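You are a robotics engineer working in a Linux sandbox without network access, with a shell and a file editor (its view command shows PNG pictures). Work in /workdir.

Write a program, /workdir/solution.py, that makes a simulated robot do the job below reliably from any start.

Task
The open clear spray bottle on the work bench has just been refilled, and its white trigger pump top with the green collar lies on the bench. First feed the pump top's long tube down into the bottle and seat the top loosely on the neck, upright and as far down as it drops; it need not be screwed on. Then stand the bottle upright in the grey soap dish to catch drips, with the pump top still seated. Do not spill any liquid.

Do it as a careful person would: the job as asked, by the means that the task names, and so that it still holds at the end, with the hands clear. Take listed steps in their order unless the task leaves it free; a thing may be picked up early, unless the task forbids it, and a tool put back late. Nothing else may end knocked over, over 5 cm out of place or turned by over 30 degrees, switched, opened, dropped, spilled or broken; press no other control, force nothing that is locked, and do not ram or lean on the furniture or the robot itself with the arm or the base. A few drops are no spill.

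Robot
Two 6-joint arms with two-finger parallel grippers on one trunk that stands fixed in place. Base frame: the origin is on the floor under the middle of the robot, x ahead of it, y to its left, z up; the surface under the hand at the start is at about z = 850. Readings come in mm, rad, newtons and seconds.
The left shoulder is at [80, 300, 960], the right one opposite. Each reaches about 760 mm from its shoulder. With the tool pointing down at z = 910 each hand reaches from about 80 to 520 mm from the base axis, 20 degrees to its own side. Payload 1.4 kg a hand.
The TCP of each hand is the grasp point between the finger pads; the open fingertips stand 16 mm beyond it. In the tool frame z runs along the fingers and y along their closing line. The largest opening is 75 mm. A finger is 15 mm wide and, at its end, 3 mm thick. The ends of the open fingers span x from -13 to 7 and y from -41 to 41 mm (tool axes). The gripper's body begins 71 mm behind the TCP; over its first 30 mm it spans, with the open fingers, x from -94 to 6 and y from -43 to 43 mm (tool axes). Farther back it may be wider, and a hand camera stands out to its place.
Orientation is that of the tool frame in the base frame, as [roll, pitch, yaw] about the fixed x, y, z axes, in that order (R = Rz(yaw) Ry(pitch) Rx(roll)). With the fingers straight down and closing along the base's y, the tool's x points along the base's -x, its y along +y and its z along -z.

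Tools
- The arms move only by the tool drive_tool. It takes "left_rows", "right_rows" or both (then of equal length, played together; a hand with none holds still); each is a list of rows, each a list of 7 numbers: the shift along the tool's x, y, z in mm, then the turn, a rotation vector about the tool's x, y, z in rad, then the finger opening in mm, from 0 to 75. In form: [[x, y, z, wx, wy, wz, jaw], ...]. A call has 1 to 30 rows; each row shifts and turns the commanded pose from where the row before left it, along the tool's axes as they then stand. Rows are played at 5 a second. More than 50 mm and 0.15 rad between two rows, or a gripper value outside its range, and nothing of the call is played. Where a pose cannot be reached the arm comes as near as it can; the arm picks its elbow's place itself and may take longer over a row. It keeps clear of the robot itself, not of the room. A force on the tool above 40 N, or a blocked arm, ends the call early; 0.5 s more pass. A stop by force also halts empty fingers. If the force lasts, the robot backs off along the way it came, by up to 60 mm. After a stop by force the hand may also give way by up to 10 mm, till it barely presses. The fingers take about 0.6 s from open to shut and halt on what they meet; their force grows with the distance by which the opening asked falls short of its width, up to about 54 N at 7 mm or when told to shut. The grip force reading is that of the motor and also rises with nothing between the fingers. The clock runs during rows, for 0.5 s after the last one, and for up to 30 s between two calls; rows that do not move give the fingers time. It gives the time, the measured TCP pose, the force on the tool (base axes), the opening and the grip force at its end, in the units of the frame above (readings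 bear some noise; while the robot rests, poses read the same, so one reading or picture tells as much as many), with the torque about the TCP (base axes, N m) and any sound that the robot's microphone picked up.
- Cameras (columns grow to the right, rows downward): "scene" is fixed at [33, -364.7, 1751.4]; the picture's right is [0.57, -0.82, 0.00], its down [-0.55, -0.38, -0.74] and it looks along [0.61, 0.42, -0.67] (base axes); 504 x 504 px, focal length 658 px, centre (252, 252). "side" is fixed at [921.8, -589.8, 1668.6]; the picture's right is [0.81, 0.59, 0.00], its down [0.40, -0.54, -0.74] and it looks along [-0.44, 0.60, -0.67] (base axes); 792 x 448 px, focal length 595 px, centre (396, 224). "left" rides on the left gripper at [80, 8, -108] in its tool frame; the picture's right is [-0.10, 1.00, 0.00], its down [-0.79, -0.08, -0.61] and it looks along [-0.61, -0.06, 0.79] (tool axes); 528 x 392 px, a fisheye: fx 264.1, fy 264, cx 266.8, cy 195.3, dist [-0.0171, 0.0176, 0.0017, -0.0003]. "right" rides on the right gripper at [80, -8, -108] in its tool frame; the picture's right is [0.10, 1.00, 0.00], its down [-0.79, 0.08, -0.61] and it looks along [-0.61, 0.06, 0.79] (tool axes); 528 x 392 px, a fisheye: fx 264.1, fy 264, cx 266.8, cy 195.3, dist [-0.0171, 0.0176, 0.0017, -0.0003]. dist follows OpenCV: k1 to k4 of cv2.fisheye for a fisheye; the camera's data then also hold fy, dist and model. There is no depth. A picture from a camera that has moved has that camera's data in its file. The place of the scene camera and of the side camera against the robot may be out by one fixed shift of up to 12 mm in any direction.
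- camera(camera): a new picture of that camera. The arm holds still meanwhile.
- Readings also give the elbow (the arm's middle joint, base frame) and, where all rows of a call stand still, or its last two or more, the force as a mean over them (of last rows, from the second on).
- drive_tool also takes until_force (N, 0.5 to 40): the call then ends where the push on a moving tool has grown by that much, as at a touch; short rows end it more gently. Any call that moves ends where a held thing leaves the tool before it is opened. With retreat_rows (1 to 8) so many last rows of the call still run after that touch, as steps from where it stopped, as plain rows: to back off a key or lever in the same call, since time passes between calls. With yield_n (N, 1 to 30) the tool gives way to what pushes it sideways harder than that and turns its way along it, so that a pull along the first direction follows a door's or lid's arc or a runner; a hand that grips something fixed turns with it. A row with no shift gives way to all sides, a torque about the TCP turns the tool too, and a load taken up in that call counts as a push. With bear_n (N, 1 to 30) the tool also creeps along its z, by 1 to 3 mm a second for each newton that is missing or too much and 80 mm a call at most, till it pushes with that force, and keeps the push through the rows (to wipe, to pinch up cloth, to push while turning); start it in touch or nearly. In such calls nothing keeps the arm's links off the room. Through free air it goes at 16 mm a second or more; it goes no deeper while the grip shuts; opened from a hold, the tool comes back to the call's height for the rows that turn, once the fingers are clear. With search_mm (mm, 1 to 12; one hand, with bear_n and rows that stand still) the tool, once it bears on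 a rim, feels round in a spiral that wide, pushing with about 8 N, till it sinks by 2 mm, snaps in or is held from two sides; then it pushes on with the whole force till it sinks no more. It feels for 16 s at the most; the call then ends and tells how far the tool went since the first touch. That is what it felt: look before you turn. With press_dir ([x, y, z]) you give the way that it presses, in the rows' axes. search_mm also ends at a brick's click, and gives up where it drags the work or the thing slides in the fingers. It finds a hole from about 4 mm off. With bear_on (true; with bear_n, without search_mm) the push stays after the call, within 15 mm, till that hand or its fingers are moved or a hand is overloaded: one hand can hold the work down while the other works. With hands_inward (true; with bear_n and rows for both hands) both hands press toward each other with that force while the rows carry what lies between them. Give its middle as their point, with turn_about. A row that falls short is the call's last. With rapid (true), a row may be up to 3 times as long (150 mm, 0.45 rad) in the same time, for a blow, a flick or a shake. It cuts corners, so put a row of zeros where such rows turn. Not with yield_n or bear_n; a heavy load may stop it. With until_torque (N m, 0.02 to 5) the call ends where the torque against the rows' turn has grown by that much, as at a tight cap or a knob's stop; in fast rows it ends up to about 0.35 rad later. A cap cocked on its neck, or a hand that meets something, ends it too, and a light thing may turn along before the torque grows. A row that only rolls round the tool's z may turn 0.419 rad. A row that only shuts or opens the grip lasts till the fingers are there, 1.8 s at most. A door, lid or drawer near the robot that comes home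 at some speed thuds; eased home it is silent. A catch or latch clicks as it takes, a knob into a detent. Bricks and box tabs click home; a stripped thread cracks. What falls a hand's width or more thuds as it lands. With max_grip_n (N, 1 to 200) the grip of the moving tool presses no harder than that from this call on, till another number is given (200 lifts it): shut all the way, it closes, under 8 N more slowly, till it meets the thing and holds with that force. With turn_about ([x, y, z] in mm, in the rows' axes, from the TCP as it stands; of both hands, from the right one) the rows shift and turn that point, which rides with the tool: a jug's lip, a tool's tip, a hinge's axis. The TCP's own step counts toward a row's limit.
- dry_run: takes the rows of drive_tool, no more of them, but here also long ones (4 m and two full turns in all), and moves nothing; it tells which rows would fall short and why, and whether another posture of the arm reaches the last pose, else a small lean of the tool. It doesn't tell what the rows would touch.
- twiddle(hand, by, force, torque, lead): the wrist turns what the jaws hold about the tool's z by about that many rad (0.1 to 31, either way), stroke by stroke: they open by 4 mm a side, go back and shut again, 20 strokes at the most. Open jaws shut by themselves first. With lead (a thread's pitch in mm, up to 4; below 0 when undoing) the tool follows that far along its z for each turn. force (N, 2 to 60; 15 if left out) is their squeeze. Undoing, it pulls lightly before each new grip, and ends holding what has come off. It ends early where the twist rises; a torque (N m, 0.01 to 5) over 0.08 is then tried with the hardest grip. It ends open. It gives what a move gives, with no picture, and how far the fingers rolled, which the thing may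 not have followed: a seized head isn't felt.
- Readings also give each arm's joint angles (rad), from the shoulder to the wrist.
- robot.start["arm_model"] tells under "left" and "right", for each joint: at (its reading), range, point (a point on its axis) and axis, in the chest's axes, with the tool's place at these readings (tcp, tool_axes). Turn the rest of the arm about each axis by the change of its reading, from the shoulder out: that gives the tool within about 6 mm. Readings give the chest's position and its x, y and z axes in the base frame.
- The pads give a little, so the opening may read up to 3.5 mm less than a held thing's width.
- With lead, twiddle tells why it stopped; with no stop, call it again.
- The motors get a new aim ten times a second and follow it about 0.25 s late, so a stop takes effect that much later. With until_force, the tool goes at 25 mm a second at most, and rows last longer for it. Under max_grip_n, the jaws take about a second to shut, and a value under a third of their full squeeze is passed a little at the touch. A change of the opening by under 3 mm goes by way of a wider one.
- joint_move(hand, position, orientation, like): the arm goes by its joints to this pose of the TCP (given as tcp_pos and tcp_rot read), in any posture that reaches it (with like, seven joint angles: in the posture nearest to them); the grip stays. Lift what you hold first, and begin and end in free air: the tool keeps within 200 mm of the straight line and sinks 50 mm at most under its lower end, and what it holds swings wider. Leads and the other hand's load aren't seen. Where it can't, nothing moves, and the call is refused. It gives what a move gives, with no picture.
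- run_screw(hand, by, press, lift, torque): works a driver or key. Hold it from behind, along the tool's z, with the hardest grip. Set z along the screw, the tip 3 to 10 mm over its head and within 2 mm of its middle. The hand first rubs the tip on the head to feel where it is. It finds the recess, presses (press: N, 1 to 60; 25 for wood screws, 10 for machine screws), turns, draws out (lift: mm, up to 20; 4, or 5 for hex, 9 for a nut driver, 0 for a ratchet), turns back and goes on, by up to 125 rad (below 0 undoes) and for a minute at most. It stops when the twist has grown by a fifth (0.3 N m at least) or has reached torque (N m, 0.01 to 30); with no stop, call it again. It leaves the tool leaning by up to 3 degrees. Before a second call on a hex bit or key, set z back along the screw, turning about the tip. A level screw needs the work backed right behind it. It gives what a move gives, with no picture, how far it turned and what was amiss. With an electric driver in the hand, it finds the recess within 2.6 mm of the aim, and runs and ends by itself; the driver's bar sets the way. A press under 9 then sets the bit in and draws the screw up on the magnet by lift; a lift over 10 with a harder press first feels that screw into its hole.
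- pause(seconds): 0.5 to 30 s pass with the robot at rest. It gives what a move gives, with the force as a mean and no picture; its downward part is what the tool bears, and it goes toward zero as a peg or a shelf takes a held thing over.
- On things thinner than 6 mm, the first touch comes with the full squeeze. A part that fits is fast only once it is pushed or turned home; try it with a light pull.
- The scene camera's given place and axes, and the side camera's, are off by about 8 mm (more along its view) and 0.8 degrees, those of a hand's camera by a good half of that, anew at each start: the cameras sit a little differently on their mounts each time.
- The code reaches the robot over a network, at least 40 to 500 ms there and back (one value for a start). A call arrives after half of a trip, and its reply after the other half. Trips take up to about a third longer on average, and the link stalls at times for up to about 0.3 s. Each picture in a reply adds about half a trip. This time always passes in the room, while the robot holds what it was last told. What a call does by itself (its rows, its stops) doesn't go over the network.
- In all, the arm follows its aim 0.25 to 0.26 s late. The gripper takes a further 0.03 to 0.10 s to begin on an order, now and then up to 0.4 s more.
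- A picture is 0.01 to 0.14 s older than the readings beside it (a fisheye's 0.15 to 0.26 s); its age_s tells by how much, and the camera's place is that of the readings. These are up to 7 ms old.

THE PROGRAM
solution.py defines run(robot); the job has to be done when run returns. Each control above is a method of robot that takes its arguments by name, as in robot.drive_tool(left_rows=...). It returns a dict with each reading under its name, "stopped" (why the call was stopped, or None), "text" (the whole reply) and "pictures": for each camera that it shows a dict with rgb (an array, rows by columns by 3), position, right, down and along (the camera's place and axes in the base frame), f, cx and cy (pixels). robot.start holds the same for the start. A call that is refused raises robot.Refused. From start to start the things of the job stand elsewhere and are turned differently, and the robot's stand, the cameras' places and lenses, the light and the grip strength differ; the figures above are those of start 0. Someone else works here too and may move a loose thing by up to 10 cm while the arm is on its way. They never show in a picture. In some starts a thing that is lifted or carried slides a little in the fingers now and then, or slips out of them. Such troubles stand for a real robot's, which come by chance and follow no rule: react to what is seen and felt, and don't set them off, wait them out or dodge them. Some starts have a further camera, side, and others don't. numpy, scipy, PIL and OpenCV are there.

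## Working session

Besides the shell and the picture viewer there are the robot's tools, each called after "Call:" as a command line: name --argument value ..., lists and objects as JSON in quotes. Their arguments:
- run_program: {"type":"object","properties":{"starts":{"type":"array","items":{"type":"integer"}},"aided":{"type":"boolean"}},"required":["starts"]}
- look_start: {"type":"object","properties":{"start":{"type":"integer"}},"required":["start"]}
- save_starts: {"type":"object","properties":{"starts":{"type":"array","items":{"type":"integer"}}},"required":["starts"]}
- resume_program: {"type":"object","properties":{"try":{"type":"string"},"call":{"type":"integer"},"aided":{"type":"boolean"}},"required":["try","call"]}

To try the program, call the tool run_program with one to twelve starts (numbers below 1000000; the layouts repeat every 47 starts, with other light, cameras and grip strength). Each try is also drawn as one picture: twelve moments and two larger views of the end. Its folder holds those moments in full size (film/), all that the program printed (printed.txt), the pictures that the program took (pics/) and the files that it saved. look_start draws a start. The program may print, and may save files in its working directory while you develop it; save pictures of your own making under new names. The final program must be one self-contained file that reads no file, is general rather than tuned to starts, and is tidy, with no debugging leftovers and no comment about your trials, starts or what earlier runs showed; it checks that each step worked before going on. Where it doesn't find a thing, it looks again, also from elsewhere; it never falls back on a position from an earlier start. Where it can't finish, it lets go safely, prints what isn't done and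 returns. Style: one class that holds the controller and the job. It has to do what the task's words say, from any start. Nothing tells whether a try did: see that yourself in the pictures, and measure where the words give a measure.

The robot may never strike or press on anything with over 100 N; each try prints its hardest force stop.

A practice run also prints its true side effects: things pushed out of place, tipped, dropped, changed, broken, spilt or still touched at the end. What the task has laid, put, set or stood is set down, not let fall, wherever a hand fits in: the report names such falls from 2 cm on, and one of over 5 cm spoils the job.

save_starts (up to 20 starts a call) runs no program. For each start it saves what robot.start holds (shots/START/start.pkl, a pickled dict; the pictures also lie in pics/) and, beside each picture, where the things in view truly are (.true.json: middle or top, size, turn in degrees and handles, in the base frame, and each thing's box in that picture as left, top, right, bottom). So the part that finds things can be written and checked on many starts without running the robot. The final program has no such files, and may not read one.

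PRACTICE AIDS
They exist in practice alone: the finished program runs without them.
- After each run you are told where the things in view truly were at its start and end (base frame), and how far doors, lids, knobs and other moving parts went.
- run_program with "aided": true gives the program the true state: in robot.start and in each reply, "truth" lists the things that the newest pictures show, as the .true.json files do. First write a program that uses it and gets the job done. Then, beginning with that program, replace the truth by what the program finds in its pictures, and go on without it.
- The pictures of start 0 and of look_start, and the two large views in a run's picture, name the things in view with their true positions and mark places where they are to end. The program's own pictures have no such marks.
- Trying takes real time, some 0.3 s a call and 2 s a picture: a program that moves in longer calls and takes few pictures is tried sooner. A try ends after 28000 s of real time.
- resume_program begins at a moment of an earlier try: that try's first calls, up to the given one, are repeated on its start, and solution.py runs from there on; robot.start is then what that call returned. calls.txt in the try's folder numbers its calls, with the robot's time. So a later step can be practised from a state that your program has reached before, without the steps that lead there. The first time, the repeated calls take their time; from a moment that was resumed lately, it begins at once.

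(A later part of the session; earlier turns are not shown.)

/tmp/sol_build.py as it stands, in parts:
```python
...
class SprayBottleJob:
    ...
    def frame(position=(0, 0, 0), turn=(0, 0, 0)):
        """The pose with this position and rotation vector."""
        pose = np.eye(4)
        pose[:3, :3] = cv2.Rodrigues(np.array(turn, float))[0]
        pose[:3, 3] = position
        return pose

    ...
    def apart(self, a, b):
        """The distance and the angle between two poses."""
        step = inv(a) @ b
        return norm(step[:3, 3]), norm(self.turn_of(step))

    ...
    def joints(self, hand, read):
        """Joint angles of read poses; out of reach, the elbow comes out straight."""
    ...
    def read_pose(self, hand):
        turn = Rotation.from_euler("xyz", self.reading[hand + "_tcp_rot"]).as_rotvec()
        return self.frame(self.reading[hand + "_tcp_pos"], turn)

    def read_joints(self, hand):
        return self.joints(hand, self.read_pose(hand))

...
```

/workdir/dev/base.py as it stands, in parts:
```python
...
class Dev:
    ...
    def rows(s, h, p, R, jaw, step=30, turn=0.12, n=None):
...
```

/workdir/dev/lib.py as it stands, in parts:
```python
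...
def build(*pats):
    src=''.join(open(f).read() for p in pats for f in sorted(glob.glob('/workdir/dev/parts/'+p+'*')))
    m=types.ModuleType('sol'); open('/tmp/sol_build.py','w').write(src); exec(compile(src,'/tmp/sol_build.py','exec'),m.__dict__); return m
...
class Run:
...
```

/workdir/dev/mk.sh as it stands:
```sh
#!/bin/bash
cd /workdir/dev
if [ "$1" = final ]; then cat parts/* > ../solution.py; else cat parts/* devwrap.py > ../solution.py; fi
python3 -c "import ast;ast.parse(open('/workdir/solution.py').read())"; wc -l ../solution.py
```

```bash
cd /workdir/dev; cat > t45.py <<'EOF'
# blocked stops: features
from lib import *
import sys
np.set_printoptions(suppress=True,precision=1,linewidth=220)
S=build('1','2','3','4')
for name in sys.argv[1:]:
    R=Run(S,name); j=R.j
    for h in ('left','right'):
        j.reading=R.log[0][2]; C=j.read_pose(h); P0=C; q0=j.read_joints(h)
        for i,(n,k,o) in enumerate(R.log):
            if 'right_tcp_pos' not in o: continue
            j.reading=o; rows=k.get(h+'_rows',[]); C0=C
            st=o.get('stopped'); nr=len(rows)
            if st and h in st: nr=int(st.split('row ')[1].split()[0])
            for r in rows[:nr]: C=C@j.frame(r[:3],r[3:6])
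            if n=='joint_move' and k['hand']==h: C=j.frame(k['position'],Rot.from_euler('xyz',k['orientation']).as_rotvec())
            P=j.read_pose(h); q=j.read_joints(h)
            d,a=j.apart(C,P)
            if rows and (d>36 or st):
                print(name,h[0],i,f'{nr}/{len(rows)}','lead0 %.0f'%j.apart(C0,P0)[0],'lead %.0f ang %.1f'%(d,np.degrees(a)),'dq',np.degrees(j.joints(h,C)-q),'moved %.1f'%j.apart(P,P0)[0],'rows',np.array([np.linalg.norm(r[:3]) for r in rows[:nr]]).round()[-6:],'F',np.array(o[h+'_force']).round(),'STOP' if st else '')
            P0=P
EOF
python3 t45.py 039_start3056 034_start952 | cut -c1-210
```

```text
039_start3056 l 327 3/3 lead0 25 lead 36 ang 5.1 dq [-1.6 -3.1 -0.1 -2.   1.4  0.1] moved 10.5 rows [12.  8.  0.] F [-2.  2. -4.] 
039_start3056 l 328 2/2 lead0 36 lead 38 ang 5.2 dq [-1.8 -3.9  1.  -2.6  1.7  0.3] moved 4.6 rows [8. 0.] F [ 5. -6. -4.] 
039_start3056 l 336 7/7 lead0 32 lead 38 ang 5.7 dq [-1.4 -3.   0.1 -2.8  1.2  0. ] moved 25.4 rows [13. 11.  6.  0. 15.  0.] F [-4.  2. -3.] 
039_start3056 l 337 3/3 lead0 38 lead 44 ang 5.8 dq [-1.8 -4.   0.4 -2.   1.7 -0.1] moved 9.1 rows [7. 8. 0.] F [ 4. -3. -3.] 
039_start3056 l 349 3/3 lead0 35 lead 50 ang 6.4 dq [-1.5 -4.4  1.3 -3.5  1.5  0.1] moved 19.6 rows [10. 10.  0.] F [11. -6. -3.] 
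039_start3056 l 351 2/2 lead0 32 lead 43 ang 5.8 dq [-1.5 -4.1  1.6 -2.5  1.6 -1. ] moved 11.8 rows [10.  0.] F [ 2. -1. -3.] 
039_start3056 l 353 2/2 lead0 32 lead 46 ang 6.0 dq [-1.1 -4.6  2.1 -3.3  1.  -0.4] moved 15.8 rows [9. 0.] F [ 7. -3. -3.] 
039_start3056 l 355 2/2 lead0 33 lead 40 ang 5.5 dq [-1.3 -3.4  1.  -2.7  1.6 -0.5] moved 6.7 rows [8. 0.] F [ 2. -2. -1.] 
039_start3056 l 357 2/2 lead0 32 lead 39 ang 5.6 dq [-1.1 -4.2  2.8 -3.9  0.9 -0.4] moved 6.4 rows [9. 0.] F [ 2. -0. -2.] 
039_start3056 r 160 4/4 lead0 27 lead 40 ang 6.1 dq [ 0.  -2.1 -1.4 -2.6 -0.2 -0.1] moved 14.0 rows [10. 12.  5.  0.] F [ 0. -0. -6.] 
039_start3056 r 168 2/2 lead0 30 lead 38 ang 6.3 dq [ 0.  -1.3 -0.8 -4.2 -0.1  0.1] moved 0.8 rows [10.  0.] F [-1. -1. -3.] 
039_start3056 r 169 6/6 lead0 38 lead 65 ang 10.7 dq [ 0.1 -2.2 -1.2 -7.3 -0.1 -0. ] moved 0.8 rows [12. 14.  7.  0.  7.  0.] F [ 0. -0. -2.] STOP
039_start3056 r 172 2/2 lead0 38 lead 39 ang 6.3 dq [ 0.  -1.3 -1.  -4.  -0.   0.1] moved 0.2 rows [2. 0.] F [ 2.  0. -3.] 
039_start3056 r 175 8/8 lead0 39 lead 42 ang 6.3 dq [ 0.1 -1.9 -0.8 -3.6 -0.1  0.1] moved 18.9 rows [ 6.  9. 10.  0.  4.  0.] F [ 4.  1. -4.] 
039_start3056 r 176 7/7 lead0 42 lead 38 ang 6.0 dq [-0.1 -1.6 -0.8 -3.6  0.2 -0. ] moved 53.2 rows [13. 14. 15.  0.  5.  0.] F [ 2.  1. -3.] 
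039_start3056 r 177 5/5 lead0 38 lead 39 ang 6.2 dq [-0.1 -2.4  0.1 -4.   0.5  0.2] moved 65.2 rows [18. 16. 16. 15.  0.] F [ 6.  1. -3.] 
039_start3056 r 178 4/4 lead0 39 lead 38 ang 6.3 dq [-0.2 -1.9 -0.7 -3.8  0.6  0.1] moved 38.4 rows [14. 13. 11.  0.] F [ 6.  1. -4.] 
039_start3056 r 222 4/4 lead0 27 lead 40 ang 6.3 dq [ 0.2 -2.  -1.4 -2.9 -0.3  0. ] moved 13.2 rows [ 9. 12.  5.  0.] F [ 1.  1. -4.] 
039_start3056 r 231 3/3 lead0 27 lead 37 ang 6.2 dq [ 0.1 -1.2 -0.9 -4.1  0.   0. ] moved 1.9 rows [6. 6. 0.] F [ 0.  0. -3.] 
039_start3056 r 232 7/7 lead0 37 lead 40 ang 6.1 dq [ 0.  -1.8 -0.6 -3.7 -0.3  0. ] moved 25.2 rows [13.  9.  5.  0.  7.  0.] F [ 6.  2. -4.] 
039_start3056 r 238 3/3 lead0 32 lead 43 ang 6.3 dq [ 0.1 -1.5 -1.  -3.8  0.   0.1] moved 0.9 rows [6. 6. 0.] F [ 6.  4. -2.] 
039_start3056 r 241 4/4 lead0 43 lead 42 ang 6.0 dq [ 0.2 -1.5 -1.  -3.4 -0.2  0.1] moved 5.9 rows [7. 0. 3. 0.] F [ 3.  2. -4.] 
039_start3056 r 242 4/4 lead0 42 lead 59 ang 10.1 dq [-0.3 -1.4 -1.2 -7.5  0.3  0. ] moved 25.7 rows [14.  0.  5.  0.] F [-0.  0. -1.] STOP
039_start3056 r 245 2/2 lead0 40 lead 56 ang 8.8 dq [-0.  -1.7 -1.4 -5.7 -0.   0.1] moved 13.4 rows [3. 0.] F [-1. -1. -1.] STOP
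039_start3056 r 248 2/2 lead0 41 lead 45 ang 6.7 dq [-0.  -1.5 -1.1 -4.1 -0.1 -0.1] moved 2.2 rows [2. 0.] F [-1. -1. -0.] STOP
039_start3056 r 251 2/2 lead0 40 lead 45 ang 6.7 dq [ 0.  -1.5 -1.2 -4.  -0.1 -0. ] moved 2.3 rows [2. 0.] F [-1. -0. -1.] STOP
039_start3056 r 254 2/2 lead0 40 lead 39 ang 5.8 dq [-0.  -1.4 -1.  -3.5  0.2 -0.1] moved 3.1 rows [2. 0.] F [ 3.  3. -2.] 
039_start3056 r 255 7/7 lead0 39 lead 50 ang 6.6 dq [ 0.  -1.9 -1.5 -3.2 -0.1  0. ] moved 24.9 rows [13. 11.  6.  0.  6.  0.] F [ 8.  5. -4.] 
039_start3056 r 256 4/4 lead0 50 lead 67 ang 10.5 dq [-0.  -2.4 -1.1 -7.  -0.1  0. ] moved 17.7 rows [7. 0. 7. 0.] F [-1. -1. -0.] STOP
039_start3056 r 259 2/2 lead0 41 lead 39 ang 5.7 dq [-0.  -1.4 -1.1 -3.2  0.1 -0.1] moved 3.3 rows [2. 0.] F [ 7.  4. -2.] 
039_start3056 r 260 6/6 lead0 39 lead 40 ang 5.8 dq [-0.  -1.4 -1.  -3.3 -0.1 -0.1] moved 20.4 rows [9. 9. 5. 0. 1. 0.] F [-6. -5. -5.] 
039_start3056 r 263 7/7 lead0 40 lead 64 ang 9.3 dq [-0.2 -2.2 -1.8 -5.3  0.2  0. ] moved 33.0 rows [8. 6. 7. 0. 5. 0.] F [-1. -0. -2.] STOP
039_start3056 r 266 2/2 lead0 38 lead 41 ang 6.3 dq [-0.  -1.3 -1.1 -3.9  0.   0.1] moved 0.9 rows [4. 0.] F [-3. -2. -4.] 
039_start3056 r 267 5/5 lead0 41 lead 43 ang 5.9 dq [-0.  -1.6 -1.4 -2.9 -0.   0. ] moved 15.5 rows [11.  9.  0.  3.  0.] F [-2. -1. -4.] 
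039_start3056 r 270 6/6 lead0 43 lead 43 ang 6.2 dq [ 0.2 -1.6 -1.2 -3.3 -0.2 -0. ] moved 14.1 rows [3. 6. 9. 0. 4. 0.] F [-1. -0. -5.] 
039_start3056 r 271 6/6 lead0 43 lead 40 ang 5.8 dq [-0.1 -1.6 -1.3 -2.9 -0.2 -0.1] moved 45.5 rows [15. 15. 17.  0.  4.  0.] F [-2. -2. -3.] 
039_start3056 r 273 2/2 lead0 35 lead 36 ang 6.2 dq [ 0.  -1.2 -1.  -4.   0.   0.1] moved 0.2 rows [2. 0.] F [-0.  1. -3.] 
039_start3056 r 276 6/6 lead0 36 lead 37 ang 6.2 dq [ 0.3 -1.8 -0.5 -3.9 -0.3 -0.2] moved 54.6 rows [11. 16. 10. 16. 13.  0.] F [ 4.  3. -3.] 
039_start3056 r 277 3/3 lead0 37 lead 36 ang 6.1 dq [ 0.2 -1.9 -0.4 -3.8 -0.3 -0.1] moved 15.0 rows [10.  5.  0.] F [ 3.  3. -3.] 
039_start3056 r 284 2/2 lead0 34 lead 37 ang 6.0 dq [ 0.  -1.8 -0.9 -3.3 -0.3 -0.2] moved 1.2 rows [3. 0.] F [ 2.  2. -4.] 
034_start952 l 225 3/3 lead0 25 lead 36 ang 6.0 dq [-0.  -1.2 -0.9 -3.9  0.2  0. ] moved 1.3 rows [6. 6. 0.] F [-1.  1. -4.] 
034_start952 l 226 6/6 lead0 36 lead 41 ang 5.9 dq [ 0.1 -1.8 -1.1 -3.  -0.3 -0.1] moved 21.4 rows [13. 14.  7.  0.  7.  0.] F [ 0.  0. -3.] 
034_start952 l 235 2/2 lead0 35 lead 36 ang 5.8 dq [ 0.1 -1.8  0.3 -4.5 -0.4 -0.4] moved 4.6 rows [4. 0.] F [ 5. -1. -1.] 
034_start952 l 278 6/6 lead0 10 lead 40 ang 6.1 dq [ 0.  -1.4 -0.9 -3.7 -0.3 -0.2] moved 1.9 rows [4. 7. 9. 7. 4. 0.] F [-2.  2. -2.] 
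034_start952 l 279 8/8 lead0 40 lead 46 ang 6.1 dq [-0.  -2.2 -0.9 -3.   0.1 -0. ] moved 31.2 rows [11.  8.  4.  0.  8.  0.] F [ 4. -0. -3.] 
034_start952 l 280 4/4 lead0 46 lead 68 ang 10.9 dq [ 0.  -2.1 -1.3 -7.6 -0.1  0. ] moved 21.5 rows [4. 0. 4. 0.] F [ 0.  0. -1.] STOP
034_start952 l 283 2/2 lead0 41 lead 42 ang 6.4 dq [-0.  -1.4 -0.9 -4.1 -0.1 -0. ] moved 0.4 rows [2. 0.] F [ 3. -1. -3.] 
034_start952 l 284 6/6 lead0 42 lead 49 ang 6.5 dq [ 0.  -2.4 -0.7 -3.5 -0.   0.1] moved 15.4 rows [10. 13.  6.  0.  7.  0.] F [ 5. -0. -4.] 
034_start952 l 285 4/4 lead0 49 lead 42 ang 6.0 dq [ 0.1 -1.9 -0.6 -3.6 -0.1  0. ] moved 6.4 rows [6. 0. 6. 0.] F [-3.  2. -3.] 
034_start952 l 289 4/4 lead0 21 lead 42 ang 6.4 dq [-0.2 -1.4 -1.  -4.  -0.1  0. ] moved 1.8 rows [6. 9. 6. 0.] F [-10.   2.  -3.] 
034_start952 l 331 8/8 lead0 2 lead 38 ang 5.6 dq [-0.2 -1.3 -1.1 -3.3 -0.  -0.1] moved 4.9 rows [8. 9. 8. 6. 3. 0.] F [-4.  1. -3.] 
034_start952 l 332 8/8 lead0 38 lead 48 ang 6.8 dq [ 0.1 -2.1 -0.6 -4.1 -0.1 -0. ] moved 30.5 rows [11.  9.  4.  0.  6.  0.] F [ 5. -1. -2.] 
034_start952 l 333 4/4 lead0 48 lead 47 ang 6.6 dq [ 0.1 -2.  -0.8 -3.9 -0.1 -0. ] moved 1.4 rows [5. 0. 5. 0.] F [ 4. -0. -3.] 
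034_start952 l 336 6/6 lead0 47 lead 47 ang 6.7 dq [-0.  -1.6 -1.4 -3.7  0.   0. ] moved 13.0 rows [5. 4. 5. 0. 5. 0.] F [-0.  0. -4.] 
034_start952 l 337 6/6 lead0 47 lead 46 ang 6.8 dq [-0.1 -1.9 -0.7 -4.1 -0.1 -0.1] moved 20.6 rows [9. 8. 9. 0. 5. 0.] F [ 0.  1. -4.] 
034_start952 l 338 6/6 lead0 46 lead 43 ang 6.4 dq [-0.  -1.8 -0.9 -3.7  0.1  0. ] moved 33.9 rows [14. 11. 12.  0.  6.  0.] F [ 0.  1. -4.] 
034_start952 l 339 6/6 lead0 43 lead 40 ang 6.2 dq [ 0.2 -1.6 -0.7 -3.9 -0.3 -0.1] moved 40.9 rows [15. 14. 14.  0.  5.  0.] F [ 3. -2. -3.] 
034_start952 l 340 2/2 lead0 40 lead 38 ang 6.2 dq [ 0.  -1.3 -0.9 -3.9  0.1  0. ] moved 0.4 rows [2. 0.] F [ 0.  1. -3.] 
034_start952 l 398 6/6 lead0 34 lead 42 ang 6.3 dq [ 0.  -2.1 -0.7 -3.4  0.1  0. ] moved 19.0 rows [13. 14.  7.  0.  7.  0.] F [ 1.  0. -2.] 
034_start952 l 399 4/4 lead0 42 lead 40 ang 6.3 dq [ 0.  -2.  -0.6 -3.7  0.2  0. ] moved 1.5 rows [6. 0. 6. 0.] F [ 1.  1. -4.] 
034_start952 l 400 4/4 lead0 40 lead 40 ang 6.2 dq [-0.  -2.  -0.6 -3.6  0.2  0. ] moved 0.4 rows [4. 0. 4. 0.] F [ 2. -1. -2.] 
034_start952 l 401 4/4 lead0 40 lead 38 ang 6.0 dq [-0.  -1.7 -0.6 -3.6  0.1  0. ] moved 2.5 rows [4. 0. 4. 0.] F [ 1.  0. -4.] 
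034_start952 l 407 3/3 lead0 32 lead 41 ang 6.4 dq [ 0.1 -1.3 -0.9 -4.2  0.   0.1] moved 2.0 rows [6. 6. 0.] F [-2.  1. -3.] 
034_start952 l 410 4/4 lead0 41 lead 40 ang 6.0 dq [ 0.2 -1.2 -1.2 -3.6 -0.3 -0.2] moved 0.6 rows [3. 0. 3. 0.] F [-4.  0. -4.] 
034_start952 l 412 2/2 lead0 35 lead 36 ang 6.3 dq [ 0.1 -0.6 -1.2 -4.5 -0.1 -0.4] moved 8.9 rows [7. 0.] F [-8.  0. -2.] 
034_start952 l 452 8/8 lead0 8 lead 39 ang 6.2 dq [-0.  -1.2 -0.8 -4.1 -0.2 -0.1] moved 3.3 rows [ 9. 10.  9.  7.  4.  0.] F [ 1. -0. -2.] 
034_start952 l 453 8/8 lead0 39 lead 47 ang 6.5 dq [-0.  -2.1 -0.9 -3.5  0.2  0.1] moved 30.5 rows [11.  8.  4.  0.  8.  0.] F [ 1.  0. -3.] 
034_start952 l 454 4/4 lead0 47 lead 48 ang 6.6 dq [-0.1 -2.1 -0.9 -3.6  0.2  0.1] moved 1.1 rows [5. 0. 5. 0.] F [ 2. -1. -3.] 
034_start952 l 455 4/4 lead0 48 lead 48 ang 6.6 dq [ 0.  -2.1 -0.9 -3.7 -0.  -0.1] moved 1.1 rows [5. 0. 5. 0.] F [-3.  1. -3.] 
034_start952 l 456 4/4 lead0 48 lead 48 ang 6.7 dq [ 0.  -2.  -0.9 -3.8 -0.1 -0.1] moved 0.5 rows [5. 0. 5. 0.] F [ 1.  0. -3.] 
034_start952 l 459 5/5 lead0 48 lead 39 ang 6.1 dq [ 0.1 -1.2 -0.9 -3.9  0.1  0. ] moved 4.7 rows [ 6. 12.  0.  4.  0.] F [-1. -0. -1.] 
034_start952 l 461 2/2 lead0 34 lead 41 ang 6.2 dq [ 0.  -1.4 -0.9 -4.   0.1 -0.1] moved 1.6 rows [9. 0.] F [-1.  0. -3.] 
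034_start952 l 465 4/4 lead0 27 lead 52 ang 7.0 dq [ 0.1 -2.1 -1.6 -3.3  0.1 -0. ] moved 24.9 rows [9. 0. 2. 0.] F [ 4. -0. -4.] 
034_start952 l 466 4/4 lead0 52 lead 47 ang 6.6 dq [ 0.2 -1.8 -1.3 -3.4  0.1  0. ] moved 5.2 rows [10.  0. 10.  0.] F [ 3. -1. -4.] 
034_start952 l 467 4/4 lead0 47 lead 68 ang 10.5 dq [ 0.1 -2.3 -1.7 -6.5  0.3  0.1] moved 21.2 rows [6. 0. 6. 0.] F [-1. -0. -0.] STOP
034_start952 l 470 2/2 lead0 40 lead 41 ang 6.0 dq [ 0.  -1.4 -1.1 -3.6  0.1 -0. ] moved 1.6 rows [2. 0.] F [-8.  1. -3.] 
034_start952 l 471 7/7 lead0 41 lead 48 ang 6.6 dq [-0.  -2.5 -0.3 -3.8  0.  -0. ] moved 23.4 rows [13. 10.  5.  0.  7.  0.] F [11. -3. -4.] 
034_start952 l 472 4/4 lead0 48 lead 44 ang 6.3 dq [ 0.1 -1.6 -1.1 -3.7 -0.2 -0.1] moved 5.5 rows [6. 0. 6. 0.] F [11. -2. -3.] 
034_start952 l 475 5/5 lead0 44 lead 46 ang 6.8 dq [-0.  -1.8 -0.7 -4.2  0.3  0.1] moved 4.2 rows [2. 5. 0. 3. 0.] F [ 3. -0. -3.] 
034_start952 l 476 5/5 lead0 46 lead 50 ang 7.0 dq [ 0.  -2.2 -0.9 -3.9  0.2  0.2] moved 9.6 rows [9. 4. 0. 5. 0.] F [ 4.  0. -4.] 
034_start952 l 477 2/2 lead0 50 lead 43 ang 6.4 dq [-0.  -1.5 -1.  -3.9  0.1  0. ] moved 0.4 rows [8. 0.] F [-1.  0. -2.] 
034_start952 l 478 4/4 lead0 43 lead 45 ang 6.5 dq [ 0.  -1.9 -0.7 -3.9 -0.1  0. ] moved 5.7 rows [13.  0.  6.  0.] F [ 1.  0. -6.] 
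034_start952 l 481 4/4 lead0 45 lead 47 ang 6.7 dq [ 0.  -2.  -0.6 -4.1 -0.1  0.1] moved 2.7 rows [6. 0. 4. 0.] F [ 4. -1. -3.] 
034_start952 r 62 5/5 lead0 35 lead 48 ang 6.5 dq [ 0.1 -2.1 -1.1 -3.2 -0.2 -0.1] moved 3.9 rows [14.  9.  0.  6.  0.] F [ 0. -0. -4.] 
034_start952 r 63 4/4 lead0 48 lead 38 ang 5.5 dq [-0.  -1.7 -0.7 -3.1  0.2 -0. ] moved 9.3 rows [11.  0. 11.  0.] F [ 1.  1. -2.] 
034_start952 r 66 7/7 lead0 38 lead 40 ang 5.9 dq [ 0.2 -1.9 -0.3 -3.7 -0.2 -0.1] moved 16.7 rows [4. 6. 7. 0. 5. 0.] F [ 0. -0. -2.] 
034_start952 r 67 6/6 lead0 40 lead 39 ang 5.7 dq [ 0.1 -1.6 -1.  -3.1 -0.1 -0.1] moved 31.4 rows [12. 10. 11.  0.  5.  0.] F [ 2.  1. -4.] 
034_start952 r 69 7/7 lead0 35 lead 40 ang 5.6 dq [ 0.1 -1.8 -0.8 -3.1 -0.1  0.1] moved 26.6 rows [13. 10.  5.  0.  7.  0.] F [-0.  0. -4.] 
034_start952 r 70 4/4 lead0 40 lead 38 ang 5.5 dq [ 0.1 -1.6 -0.8 -3.1 -0.1 -0.1] moved 2.1 rows [5. 0. 5. 0.] F [ 1.  1. -3.] 
034_start952 r 73 4/4 lead0 38 lead 40 ang 6.1 dq [ 0.3 -2.3  0.  -3.8 -0.4 -0.1] moved 41.1 rows [17. 13. 14.  0.] F [ 7.  2. -3.] 
034_start952 r 89 6/6 lead0 30 lead 36 ang 6.0 dq [ 0.4 -1.7 -0.9 -3.3 -0.6 -0.3] moved 42.4 rows [13. 16.  9. 13.  7.  0.] F [ 4.  2. -4.] 
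```

```bash
cd /workdir/dev; cat mkresume.py; python3 t45.py 040_start3056 | cut -c15-170 | head -120
```

```text
# mkresume.py RUN PICKCALL THING HAND [experiment file] : solution that resumes with the job's state as after that pick
from lib import *
import sys,zlib,base64,subprocess
S=build('1','2','3','4'); R=Run(S,sys.argv[1]); i=int(sys.argv[2]); th,h=sys.argv[3:5]; j=R.j
W={}
for f in R.fits:
    if max(f[2])<=i and f[-1]>float(os.environ.get('Q',.6)): W['top' if f[1]=='cap' else f[1]]=f[5]
j.where=W; j.reading=[o for _,_,o in R.log[:i+1] if 'right_tcp_pos' in o][-1]; T=j.pose(h)
st=dict(R.state,where=W,holder=h,held=th,holds={p:np.linalg.inv(T)@W[p] for p in j.cargo(th)},grip=np.linalg.inv(W[th])@T,taken_from=W[th],jaw={k:0 if k==h else 75. for k in S.SIDE})
st['load']={k:sum(S.WEIGHT[p] for p in st['holds'])*(k==h) for k in S.SIDE}
subprocess.run('./mk.sh')
body=open(sys.argv[5]).read() if len(sys.argv)>5 else f'''    j.prepare=lambda:j.attempt(j.place_{th})
    j.run()
'''
open('/workdir/solution.py','a').write(f'''
def experiment(j):
    import zlib,base64
    j.__dict__.update(_pickle.loads(zlib.decompress(base64.b64decode({base64.b64encode(zlib.compress(pickle.dumps(st)))!r}))))
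    [j.renew_command(h) for h in SIDE]; j.follow_hand()
'''+body)
r 5 2/2 lead0 29 lead 42 ang 6.7 dq [ 0.  -1.9 -1.7 -3.1 -0.2 -0. ] moved 8.6 rows [14.  8.] F [ 1. -1. -6.] 
r 6 1/1 lead0 42 lead 42 ang 6.7 dq [-0.  -1.9 -1.7 -3.1 -0.2 -0. ] moved 0.1 rows [0.] F [ 0.  0. -5.] 
r 7 1/1 lead0 42 lead 40 ang 6.7 dq [-0.2 -1.7 -1.5 -3.5  0.1 -0. ] moved 8.8 rows [6.] F [-1.  0. -4.] 
r 8 1/1 lead0 40 lead 40 ang 6.6 dq [-0.1 -1.8 -1.5 -3.3  0.1 -0.1] moved 0.7 rows [0.] F [ 1. -0. -5.] 
r 11 5/5 lead0 40 lead 36 ang 6.2 dq [ 0.1 -1.9 -0.5 -3.8 -0.4 -0.1] moved 15.1 rows [12.  4.  6.  7.  0.] F [ 0. -1. -3.] 
r 18 2/2 lead0 29 lead 38 ang 6.3 dq [-0.  -1.2 -0.9 -4.2  0.   0.1] moved 0.9 rows [6. 6.] F [ 1. -0. -3.] 
r 19 1/1 lead0 38 lead 39 ang 6.3 dq [-0.  -1.3 -0.9 -4.2 -0.1  0. ] moved 0.1 rows [0.] F [-0. -1. -3.] 
r 20 1/1 lead0 39 lead 49 ang 7.0 dq [ 0.1 -1.9 -1.5 -3.6 -0.1 -0.1] moved 2.5 rows [8.] F [-4. -3. -3.] 
r 21 2/2 lead0 49 lead 51 ang 6.9 dq [ 0.  -2.3 -1.6 -2.9 -0.1 -0.1] moved 19.6 rows [13.  9.] F [-1. -0. -8.] 
r 22 1/1 lead0 51 lead 51 ang 6.8 dq [ 0.2 -2.3 -1.8 -2.8 -0.3 -0.2] moved 5.2 rows [5.] F [ 0.  0. -6.] 
r 23 1/1 lead0 51 lead 51 ang 6.8 dq [ 0.1 -2.2 -1.8 -2.8 -0.2 -0.1] moved 0.1 rows [0.] F [-0. -1. -5.] 
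r 24 1/1 lead0 51 lead 51 ang 6.8 dq [ 0.2 -2.3 -1.6 -2.8 -0.2 -0.4] moved 4.6 rows [5.] F [ 0. -1. -5.] 
r 25 1/1 lead0 51 lead 51 ang 6.8 dq [ 0.2 -2.3 -1.6 -2.8 -0.3 -0.4] moved 0.1 rows [0.] F [ 0. -0. -6.] 
r 32 2/2 lead0 30 lead 38 ang 6.1 dq [-0.  -1.3 -0.6 -4.2  0.2 -0.1] moved 3.7 rows [6. 6.] F [ 0. -0. -3.] 
r 33 1/1 lead0 38 lead 38 ang 6.1 dq [-0.  -1.3 -0.6 -4.1  0.2 -0.1] moved 0.1 rows [0.] F [-0. -0. -3.] 
r 47 1/1 lead0 36 lead 43 ang 6.3 dq [-0.  -1.4 -1.1 -3.8  0.  -0.2] moved 1.8 rows [5.] F [-0.  1. -1.] STOP
r 51 2/2 lead0 39 lead 64 ang 7.9 dq [ 0.  -2.8 -2.  -3.1  0.1 -0.4] moved 4.0 rows [22.  0.] F [-0. -0. -1.] STOP
r 54 1/1 lead0 39 lead 42 ang 6.3 dq [-0.  -1.4 -1.  -3.9  0.1  0. ] moved 0.6 rows [3.] F [-4. -3. -4.] 
r 55 1/1 lead0 42 lead 42 ang 6.3 dq [ 0.  -1.4 -1.  -3.9  0.   0. ] moved 0.4 rows [0.] F [-1. -1. -4.] 
r 56 3/3 lead0 42 lead 76 ang 10.6 dq [ 0.  -3.2 -1.6 -5.9 -0.  -0. ] moved 3.3 rows [11. 13.  7.] F [ 1. -0. -2.] STOP
r 61 1/1 lead0 40 lead 42 ang 6.4 dq [-0.  -1.4 -1.  -3.9 -0.   0. ] moved 0.7 rows [2.] F [-3. -2. -4.] 
r 62 1/1 lead0 42 lead 42 ang 6.4 dq [-0.1 -1.4 -1.  -4.  -0.   0. ] moved 0.2 rows [0.] F [-2. -2. -4.] 
r 63 1/1 lead0 42 lead 44 ang 6.3 dq [ 0.1 -1.6 -1.1 -3.6  0.   0. ] moved 5.6 rows [7.] F [ 2.  1. -5.] 
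r 64 2/2 lead0 44 lead 55 ang 7.0 dq [ 0.  -2.1 -2.1 -2.8  0.   0. ] moved 10.2 rows [11. 10.] F [-2. -3. -6.] 
r 65 1/1 lead0 55 lead 72 ang 10.0 dq [-0.  -2.5 -2.4 -5.1 -0.  -0. ] moved 12.5 rows [5.] F [-1. -2. -1.] STOP
r 68 1/1 lead0 39 lead 41 ang 6.3 dq [-0.  -1.3 -1.1 -3.9 -0.1  0.1] moved 0.7 rows [3.] F [-1.  0. -3.] 
r 69 1/1 lead0 41 lead 51 ang 8.2 dq [-0.  -1.6 -1.  -5.6  0.   0. ] moved 9.3 rows [0.] F [ 0. -0. -0.] STOP
r 74 1/1 lead0 39 lead 41 ang 6.3 dq [-0.  -1.4 -1.  -3.9  0.1  0. ] moved 0.7 rows [3.] F [-3. -3. -4.] 
r 75 1/1 lead0 41 lead 41 ang 6.3 dq [-0.  -1.4 -1.  -3.9  0.2  0. ] moved 0.7 rows [0.] F [-1. -0. -3.] 
r 76 1/1 lead0 41 lead 41 ang 5.9 dq [-0.1 -1.5 -1.1 -3.4  0.1  0. ] moved 8.4 rows [8.] F [ 6.  5. -1.] 
r 77 2/2 lead0 41 lead 46 ang 6.1 dq [-0.1 -1.8 -1.5 -2.9  0.2  0. ] moved 15.3 rows [10. 10.] F [ 3.  1. -5.] 
r 78 1/1 lead0 46 lead 48 ang 6.3 dq [ 0.1 -1.7 -1.9 -2.6  0.1  0. ] moved 3.3 rows [5.] F [-6. -4. -6.] 
r 79 1/1 lead0 48 lead 47 ang 6.2 dq [ 0.  -1.7 -1.9 -2.6 -0.1  0. ] moved 1.1 rows [0.] F [-2. -2. -4.] 
r 82 1/1 lead0 47 lead 49 ang 6.6 dq [-0.3 -2.2 -0.9 -3.4  0.6  0.2] moved 4.3 rows [4.] F [ 9.  7. -1.] 
r 83 1/1 lead0 49 lead 49 ang 6.8 dq [-0.3 -2.3 -0.7 -3.7  0.7  0.2] moved 3.1 rows [4.] F [ 9.  7. -2.] 
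r 84 1/1 lead0 49 lead 49 ang 6.9 dq [-0.3 -2.3 -0.4 -4.2  0.3  0.1] moved 5.3 rows [6.] F [ 8.  7. -2.] 
r 85 1/1 lead0 49 lead 49 ang 6.6 dq [-0.3 -2.5 -0.4 -3.7  0.6  0.1] moved 7.6 rows [8.] F [ 8.  6. -2.] 
r 86 1/1 lead0 49 lead 49 ang 6.7 dq [-0.3 -2.6 -0.4 -3.7  0.6  0.1] moved 0.4 rows [0.] F [ 6.  4. -2.] 
r 87 4/4 lead0 49 lead 48 ang 7.0 dq [-0.2 -2.5 -0.1 -4.4  0.6 -0.1] moved 34.3 rows [12. 10. 12.  0.] F [ 6.  4. -1.] 
r 88 4/4 lead0 48 lead 46 ang 6.9 dq [-0.3 -2.1 -0.6 -4.1  0.8 -0. ] moved 42.0 rows [13. 14. 15.  0.] F [ 6.  3. -3.] 
r 89 1/1 lead0 46 lead 41 ang 6.1 dq [-0.1 -1.4 -1.3 -3.4  0.   0. ] moved 1.2 rows [7.] F [ 4.  3. -0.] 
r 90 1/1 lead0 41 lead 41 ang 6.0 dq [-0.1 -1.4 -1.3 -3.3  0.1 -0. ] moved 0.5 rows [0.] F [ 3.  2. -2.] 
r 93 7/7 lead0 41 lead 43 ang 6.3 dq [-0.2 -2.5  0.1 -3.9  0.8  0.2] moved 71.2 rows [17. 10. 19. 16. 17.  0.] F [ 6.  3. -2.] 
r 94 5/5 lead0 43 lead 38 ang 6.5 dq [-0.1 -1.8 -0.1 -4.6  0.4  0.3] moved 65.1 rows [17. 16. 16. 15.  0.] F [ 6.  1. -3.] 
r 95 4/4 lead0 38 lead 38 ang 6.5 dq [-0.4 -1.7 -0.5 -4.5  0.9  0.5] moved 41.5 rows [16. 14. 13.  0.] F [ 6.  2. -6.] 
r 103 1/1 lead0 35 lead 37 ang 6.2 dq [ 0.2 -1.9 -0.5 -3.8 -0.1  0.1] moved 1.3 rows [3.] F [ 2. -0. -4.] 
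r 104 1/1 lead0 37 lead 37 ang 6.2 dq [ 0.1 -1.9 -0.5 -3.8 -0.1  0.1] moved 0.2 rows [0.] F [ 4. -0. -4.] 
r 141 1/1 lead0 31 lead 40 ang 6.0 dq [ 0.2 -1.7 -1.5 -2.8 -0.1  0. ] moved 1.9 rows [9.] F [-1. -1. -7.] 
r 142 2/2 lead0 40 lead 42 ang 6.2 dq [ 0.  -1.8 -1.6 -2.7 -0.1  0. ] moved 14.9 rows [12.  5.] F [-1.  0. -6.] 
r 143 1/1 lead0 42 lead 42 ang 6.2 dq [ 0.  -1.8 -1.6 -2.7 -0.1  0. ] moved 0.1 rows [0.] F [ 0. -0. -5.] 
r 146 1/1 lead0 42 lead 36 ang 5.9 dq [ 0.1 -1.8 -0.4 -3.7 -0.3  0.2] moved 4.5 rows [7.] F [ 8.  0. -2.] 
r 147 1/1 lead0 36 lead 38 ang 6.1 dq [ 0.2 -1.8 -0.6 -3.7 -0.5  0.2] moved 4.4 rows [4.] F [ 5. -1. -3.] 
r 148 1/1 lead0 38 lead 38 ang 6.2 dq [ 0.1 -1.6 -0.8 -3.8 -0.5  0.2] moved 5.6 rows [6.] F [ 4. -1. -3.] 
r 149 1/1 lead0 38 lead 38 ang 6.2 dq [ 0.2 -1.4 -1.  -3.8 -0.5  0.2] moved 6.5 rows [7.] F [ 3. -0. -3.] 
r 150 1/1 lead0 38 lead 37 ang 6.2 dq [ 0.2 -1.4 -1.  -3.8 -0.5  0.2] moved 0.2 rows [0.] F [ 4. -0. -4.] 
r 156 1/1 lead0 30 lead 38 ang 6.1 dq [ 0.1 -1.2 -0.9 -3.9 -0.1 -0. ] moved 1.4 rows [9.] F [ 3.  2. -2.] 
r 157 1/1 lead0 38 lead 38 ang 6.2 dq [ 0.1 -1.2 -1.  -4.  -0.1 -0. ] moved 0.3 rows [0.] F [ 4.  2. -2.] 
r 158 1/1 lead0 38 lead 62 ang 9.4 dq [ 0.1 -2.1 -2.  -5.3 -0.1 -0. ] moved 15.8 rows [8.] F [-1.  0. -1.] STOP
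r 163 1/1 lead0 37 lead 37 ang 5.7 dq [ 0.  -1.2 -1.1 -3.4 -0.1  0. ] moved 2.4 rows [2.] F [-2. -0. -4.] 
r 164 1/1 lead0 37 lead 37 ang 5.7 dq [-0.  -1.2 -1.1 -3.4 -0.   0.1] moved 0.4 rows [0.] F [-0. -1. -2.] 
r 165 2/2 lead0 37 lead 51 ang 7.0 dq [ 0.1 -2.6 -1.2 -3.3 -0.1  0.1] moved 5.7 rows [12.  8.] F [ 1.  0. -7.] 
r 166 1/1 lead0 51 lead 51 ang 7.0 dq [ 0.1 -2.6 -1.1 -3.3 -0.1  0.1] moved 0.1 rows [0.] F [-0.  2. -6.] 
r 167 1/1 lead0 51 lead 65 ang 9.9 dq [ 0.2 -2.8 -1.2 -6.  -0.3  0. ] moved 9.4 rows [6.] F [ 0.  0. -1.] STOP
r 170 1/1 lead0 36 lead 39 ang 6.2 dq [ 0.  -1.3 -1.  -4.  -0.   0.1] moved 0.5 rows [3.] F [-2. -1. -4.] 
r 171 1/1 lead0 39 lead 39 ang 6.2 dq [ 0.  -1.3 -1.  -4.  -0.1  0.1] moved 0.0 rows [0.] F [-2. -2. -4.] 
r 172 2/2 lead0 39 lead 50 ang 7.0 dq [ 0.1 -2.2 -1.4 -3.4 -0.   0.1] moved 4.6 rows [16.  0.] F [-0.  0. -6.] 
r 173 1/1 lead0 50 lead 48 ang 6.8 dq [ 0.1 -2.2 -1.3 -3.4 -0.1 -0. ] moved 6.3 rows [5.] F [ 4.  2. -4.] 
r 174 1/1 lead0 48 lead 48 ang 6.8 dq [ 0.1 -2.2 -1.3 -3.4  0.1  0. ] moved 0.1 rows [0.] F [ 1.  0. -5.] 
r 177 1/1 lead0 48 lead 45 ang 6.4 dq [ 0.3 -1.9 -1.2 -3.2 -0.6 -0.1] moved 2.2 rows [4.] F [ 3.  1. -3.] 
r 178 1/1 lead0 45 lead 38 ang 6.0 dq [ 0.2 -0.7 -2.  -3.3 -0.4 -0.2] moved 4.7 rows [9.] F [-4. -4. -4.] 
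r 180 1/1 lead0 32 lead 37 ang 5.9 dq [ 0.1 -1.3 -0.9 -3.7 -0.   0.1] moved 1.8 rows [9.] F [2. 0. 1.] 
r 181 1/1 lead0 37 lead 37 ang 5.9 dq [ 0.1 -1.2 -0.9 -3.7 -0.1  0.1] moved 0.9 rows [0.] F [ 1.  0. -3.] 
r 182 3/3 lead0 37 lead 51 ang 7.0 dq [ 0.1 -2.1 -1.8 -3.1  0.   0.1] moved 19.4 rows [13. 13.  7.] F [-4. -2. -6.] 
r 183 1/1 lead0 51 lead 50 ang 7.0 dq [ 0.1 -2.  -1.8 -3.1  0.1  0.1] moved 0.6 rows [0.] F [-0. -1. -5.] 
r 184 1/1 lead0 50 lead 51 ang 6.8 dq [ 0.  -2.2 -1.8 -2.8  0.3  0.1] moved 3.4 rows [4.] F [ 1. -0. -6.] 
r 185 1/1 lead0 51 lead 50 ang 6.7 dq [ 0.1 -2.3 -1.6 -2.8  0.   0.1] moved 0.9 rows [0.] F [ 1. -0. -6.] 
r 191 2/2 lead0 28 lead 42 ang 6.0 dq [ 0.  -1.4 -1.4 -3.1 -0.  -0. ] moved 1.1 rows [6. 6.] F [ 6.  5. -2.] 
r 192 1/1 lead0 42 lead 42 ang 6.0 dq [ 0.  -1.5 -1.4 -3.1  0.1 -0. ] moved 0.2 rows [0.] F [ 5.  4. -3.] 
r 195 1/1 lead0 42 lead 41 ang 6.1 dq [ 0.1 -1.4 -1.2 -3.6 -0.1 -0.3] moved 6.7 rows [6.] F [ 3.  2. -2.] 
r 196 1/1 lead0 41 lead 41 ang 6.1 dq [ 0.1 -1.4 -1.2 -3.6 -0.1 -0.3] moved 0.1 rows [0.] F [ 2.  2. -3.] 
r 197 2/2 lead0 41 lead 64 ang 9.5 dq [-0.1 -2.5 -1.3 -5.7  0.3 -0.3] moved 34.4 rows [11.  0.] F [-2. -1. -1.] STOP
r 202 1/1 lead0 38 lead 40 ang 6.1 dq [-0.1 -1.4 -0.9 -3.7  0.1  0.1] moved 1.5 rows [2.] F [-4. -3. -2.] 
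r 203 1/1 lead0 40 lead 39 ang 6.0 dq [-0.1 -1.4 -1.  -3.5  0.2  0.1] moved 0.8 rows [0.] F [ 1.  1. -3.] 
r 204 1/1 lead0 39 lead 45 ang 6.2 dq [-0.1 -1.7 -1.4 -3.1  0.2 -0.3] moved 2.4 rows [8.] F [-9. -7. -4.] 
r 205 2/2 lead0 45 lead 54 ang 6.7 dq [-0.1 -2.6 -1.3 -2.8  0.2 -0.2] moved 13.1 rows [12. 10.] F [-2. -2. -6.] 
r 206 1/1 lead0 54 lead 74 ang 10.1 dq [-0.  -3.1 -1.8 -5.4 -0.  -0.3] moved 15.2 rows [5.] F [-1.  0. -1.] STOP
```

```bash
cd /workdir/runs; grep -l "blocked" */printed.txt | tr '\n' ' '; echo; grep -h "blocked" */dbg.txt | grep '!!' | sed 's/.*stopped in row/row/' | cut -c1-24 | sort | uniq -c | sort -rn | head -30
```

```text
008_start0/printed.txt 015_start12/printed.txt 015_start9/printed.txt 034_start952/printed.txt 039_start3056/printed.txt 040_start3056/printed.txt 
     23 row 9 (right hand): the 
      7 row 2 (right hand): the 
      6 row 1 (right hand): the 
      5 row 4 (right hand): the 
      3 row 7 (left hand): the a
      3 row 4 (left hand): the a
      2 row 7 (right hand): the 
      2 row 3 (right hand): the 
      2 row 2 (left hand): the a
      1 row 6 (right hand): the 
      1 row 16 (right hand): the
```

```bash
cd /workdir/dev; cat > t46.py <<'EOF'
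from lib import *
import sys
np.set_printoptions(suppress=True,precision=1,linewidth=220)
S=build('1','2','3','4')
name,h=sys.argv[1:3]
show=set(sum((list(range(int(a.split('-')[0]),int(a.split('-')[-1])+1)) for a in sys.argv[3:]),[]))
R=Run(S,name); j=R.j
j.reading=R.log[0][2]; C=j.read_pose(h); P0=C
for i,(n,k,o) in enumerate(R.log):
    if 'right_tcp_pos' not in o: continue
    j.reading=o; rows=k.get(h+'_rows',[]); C0=C
    st=o.get('stopped'); nr=len(rows); E=[]
    if st and h in st: nr=int(st.split('row ')[1].split()[0])
    for r in rows[:nr]: C=C@j.frame(r[:3],r[3:6]); E.append(round(j.apart(C,P0)[0]))
    if n=='joint_move' and k['hand']==h: C=j.frame(k['position'],Rot.from_euler('xyz',k['orientation']).as_rotvec())
    P=j.read_pose(h); b=o['truth'].get('spray bottle')
    if i in show: print(i,n[0],'t %.1f'%o['clock'],E[-7:],'lead %.0f'%j.apart(C,P)[0],'dP',(P-P0)[:3,3],b and (round(b['centre'][2]-969,1),b['tilt']),'STOP' if st else '')
    P0=P
EOF
python3 t46.py 034_start952 left 277-285 452-456 464-470; echo; python3 t46.py 040_start3056 right 18-25 40-69 156-167;  echo; python3 t46.py 039_start3056 right 167-172 254-263
```

```text
277 d t 322.2 [] lead 10 dP [0.  0.  0.1] (10.0, 1) 
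278 d t 324.0 [14, 22, 30, 38, 42, 42] lead 40 dP [0.  0.  1.9] (10.0, 1) 
279 d t 326.1 [61, 72, 80, 85, 85, 77, 77] lead 46 dP [ 1.1 -0.6 31.2] (40.0, 1) 
280 d t 328.0 [50, 50, 46, 46] lead 68 dP [  0.3  -0.3 -21.5] (21.0, 4) STOP
281 j t 328.8 [] lead 41 dP [-0.1  0.1  1.5] (22.0, 4) 
282 d t 330.4 [] lead 41 dP [-0.1 -0.1  0. ] (22.0, 4) 
283 d t 331.4 [42, 42] lead 42 dP [0.1 0.2 0.3] (22.0, 4) 
284 d t 333.1 [52, 65, 71, 71, 64, 64] lead 49 dP [ 2.1 -1.3 15.2] (36.0, 4) 
285 d t 334.5 [55, 55, 49, 49] lead 42 dP [-1.1  0.   6.3] (44.0, 4) 
452 d t 542.1 [4, 12, 22, 31, 38, 42, 42] lead 39 dP [0.1 0.8 3.2] (10.0, 0) 
453 d t 544.3 [61, 72, 81, 85, 85, 77, 77] lead 47 dP [ 1.1 -0.2 30.5] (40.0, 0) 
454 d t 545.6 [52, 52, 47, 47] lead 48 dP [ 0.3  0.6 -0.9] (39.0, 0) 
455 d t 547.0 [53, 53, 48, 48] lead 48 dP [-0.3 -1.   0.3] (39.0, 0) 
456 d t 548.4 [53, 53, 48, 48] lead 48 dP [0.  0.5 0. ] (39.0, 0) 
464 d t 554.1 [26, 26] lead 27 dP [-0.1 -0.2 -1.5] (50.0, 2) 
465 d t 555.5 [31, 31, 29, 29] lead 52 dP [ -4.2   1.9 -24.5] (24.0, 1) 
466 d t 556.8 [63, 63, 52, 52] lead 47 dP [-0.4 -0.7  5.1] (30.0, 1) 
467 d t 558.7 [53, 53, 47, 47] lead 68 dP [  1.    0.  -21.2] (11.0, 3) STOP
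468 j t 559.5 [] lead 40 dP [-0.1  0.4  1.8] (11.0, 3) 
469 d t 561.3 [] lead 40 dP [ 0.  -0.3  0.5] (11.0, 3) 
470 d t 562.3 [42, 42] lead 41 dP [-0.3 -0.2  1.6] (13.0, 2) 

18 d t 273.1 [34, 39] lead 38 dP [0.  0.3 0.8] (10.0, 2) 
19 d t 274.1 [38] lead 39 dP [ 0.   0.1 -0.1] (10.0, 2) 
20 d t 275.2 [46] lead 49 dP [ 0.2 -0.8 -2.4] (7.0, 2) 
21 d t 276.4 [62, 71] lead 51 dP [ 0.7  1.  19.6] (25.0, 2) 
22 d t 277.4 [56] lead 51 dP [ 0.  -1.   5.1] (31.0, 2) 
23 d t 278.4 [51] lead 51 dP [0.  0.  0.1] (31.0, 2) 
24 d t 279.4 [55] lead 51 dP [-0.3  0.3  4.6] (36.0, 2) 
25 d t 280.4 [51] lead 51 dP [0.  0.1 0.1] (36.0, 2) 
40 d t 297.0 [28, 28] lead 29 dP [-1.8  2.6 -0.6] (16.0, 3) 
41 d t 298.1 [31, 31] lead 33 dP [ 1.3 -0.6 -1.9] (13.0, 3) 
42 d t 300.1 [30, 24, 18, 14, 11, 11] lead 15 dP [ 0.2  0.6 -3.4] (11.0, 5) 
45 d t 302.5 [] lead 15 dP [0.  0.  0.2] (11.0, 5) 
46 d t 303.9 [19, 28, 37] lead 36 dP [-0.5  0.2  1.3] (11.0, 5) 
47 d t 305.4 [41] lead 43 dP [ 0.1  0.3 -1.8] (11.0, 5) STOP
48 j t 306.4 [] lead 39 dP [ 0.  -0.4  3.1] (11.0, 5) 
51 d t 309.2 [60, 60] lead 64 dP [ 1.1 -0.1 -3.8] (10.0, 3) STOP
52 j t 310.3 [] lead 39 dP [ 0.1 -0.4  3.4] (12.0, 3) 
53 d t 311.8 [] lead 39 dP [-0.1  0.2 -0.2] (12.0, 3) 
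54 d t 312.9 [42] lead 42 dP [-0.1  0.   0.6] (12.0, 3) 
55 d t 313.9 [42] lead 42 dP [ 0.3 -0.3 -0.1] (12.0, 3) 
56 d t 316.0 [53, 66, 73] lead 76 dP [ 0.9  1.1 -3. ] (11.0, 4) STOP
57 j t 317.0 [] lead 40 dP [-0.2  0.2  2.4] (12.0, 4) 
60 d t 320.1 [] lead 40 dP [ 0.1 -0.2  0. ] (12.0, 4) 
61 d t 321.1 [42] lead 42 dP [-0.4  0.6  0. ] (12.0, 4) 
62 d t 322.1 [42] lead 42 dP [-0.1  0.1  0.2] (12.0, 4) 
63 d t 323.2 [49] lead 44 dP [ 1.2 -1.   5.4] (17.0, 4) 
64 d t 324.4 [55, 65] lead 55 dP [-0.3  0.3 10.2] (27.0, 4) 
65 d t 325.8 [60] lead 72 dP [ -1.1  -0.2 -12.4] (18.0, 7) STOP
66 j t 326.8 [] lead 39 dP [ 0.6 -0.7  3.1] (19.0, 6) 
67 d t 329.2 [] lead 39 dP [-0.5  0.8 -0.5] (19.0, 6) 
68 d t 330.2 [42] lead 41 dP [-0.3  0.2  0.6] (19.0, 6) 
69 d t 331.7 [41] lead 51 dP [-0.8 -0.5 -9.3] (12.0, 8) STOP
156 d t 443.4 [39] lead 38 dP [ 0.3 -0.5  1.3] (14.0, 2) 
157 d t 444.4 [38] lead 38 dP [-0.1  0.1 -0.3] (14.0, 2) 
158 d t 446.1 [47] lead 62 dP [ -1.3  -0.6 -15.7] (0.0, 1) STOP
159 j t 447.1 [] lead 37 dP [0.1 0.1 2.1] (0.0, 1) 
162 d t 450.5 [] lead 37 dP [ 0.3 -0.4 -0.3] (1.0, 1) 
163 d t 451.5 [39] lead 37 dP [ 0.1 -0.2  2.4] (3.0, 0) 
164 d t 452.5 [37] lead 37 dP [-0.2  0.4  0. ] (3.0, 0) 
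165 d t 453.7 [48, 56] lead 51 dP [2.1 0.1 5.3] (7.0, 1) 
166 d t 454.8 [51] lead 51 dP [0.1 0.  0.1] (7.0, 1) 
167 d t 456.4 [56] lead 65 dP [-3.5 -1.3 -8.6] (2.0, 3) STOP

167 d t 267.2 [34, 44, 57, 57] lead 30 dP [ 0.8 48.6  1.1] (17.0, 2) 
168 d t 268.4 [39, 39] lead 38 dP [ 0.3 -0.1  0.7] (17.0, 2) 
169 d t 270.9 [51, 65, 72, 72, 64, 64] lead 65 dP [ 0.4 -0.4 -0.6] (18.0, 2) STOP
170 j t 271.9 [] lead 38 dP [ 0.3 -0.7  1.2] (18.0, 2) 
171 d t 274.4 [] lead 38 dP [-0.1  0.2  0.3] (18.0, 2) 
172 d t 275.6 [39, 39] lead 39 dP [ 0.  -0.1  0.2] (18.0, 2) 
254 d t 400.3 [43, 43] lead 39 dP [0.2 0.2 3.1] (14.0, 3) 
255 d t 402.5 [50, 63, 74, 80, 80, 75, 75] lead 50 dP [ 0.9  0.7 24.9] (38.0, 3) 
256 d t 404.6 [57, 57, 50, 50] lead 67 dP [ -1.4  -0.7 -17.6] (24.0, 7) STOP
257 j t 405.6 [] lead 41 dP [ 0.4 -0.8  1. ] (24.0, 7) 
258 d t 407.6 [] lead 41 dP [-0.6  0.7  0.7] (24.0, 7) 
259 d t 408.8 [42, 42] lead 39 dP [0.3 0.5 3.2] (27.0, 6) 
260 d t 410.9 [48, 56, 62, 62, 60, 60] lead 40 dP [-0.1  1.1 20.4] (48.0, 6) 
263 d t 414.7 [29, 37, 41, 43, 43, 39, 39] lead 64 dP [ -2.1 -15.5 -29.1] (22.0, 9) STOP
```

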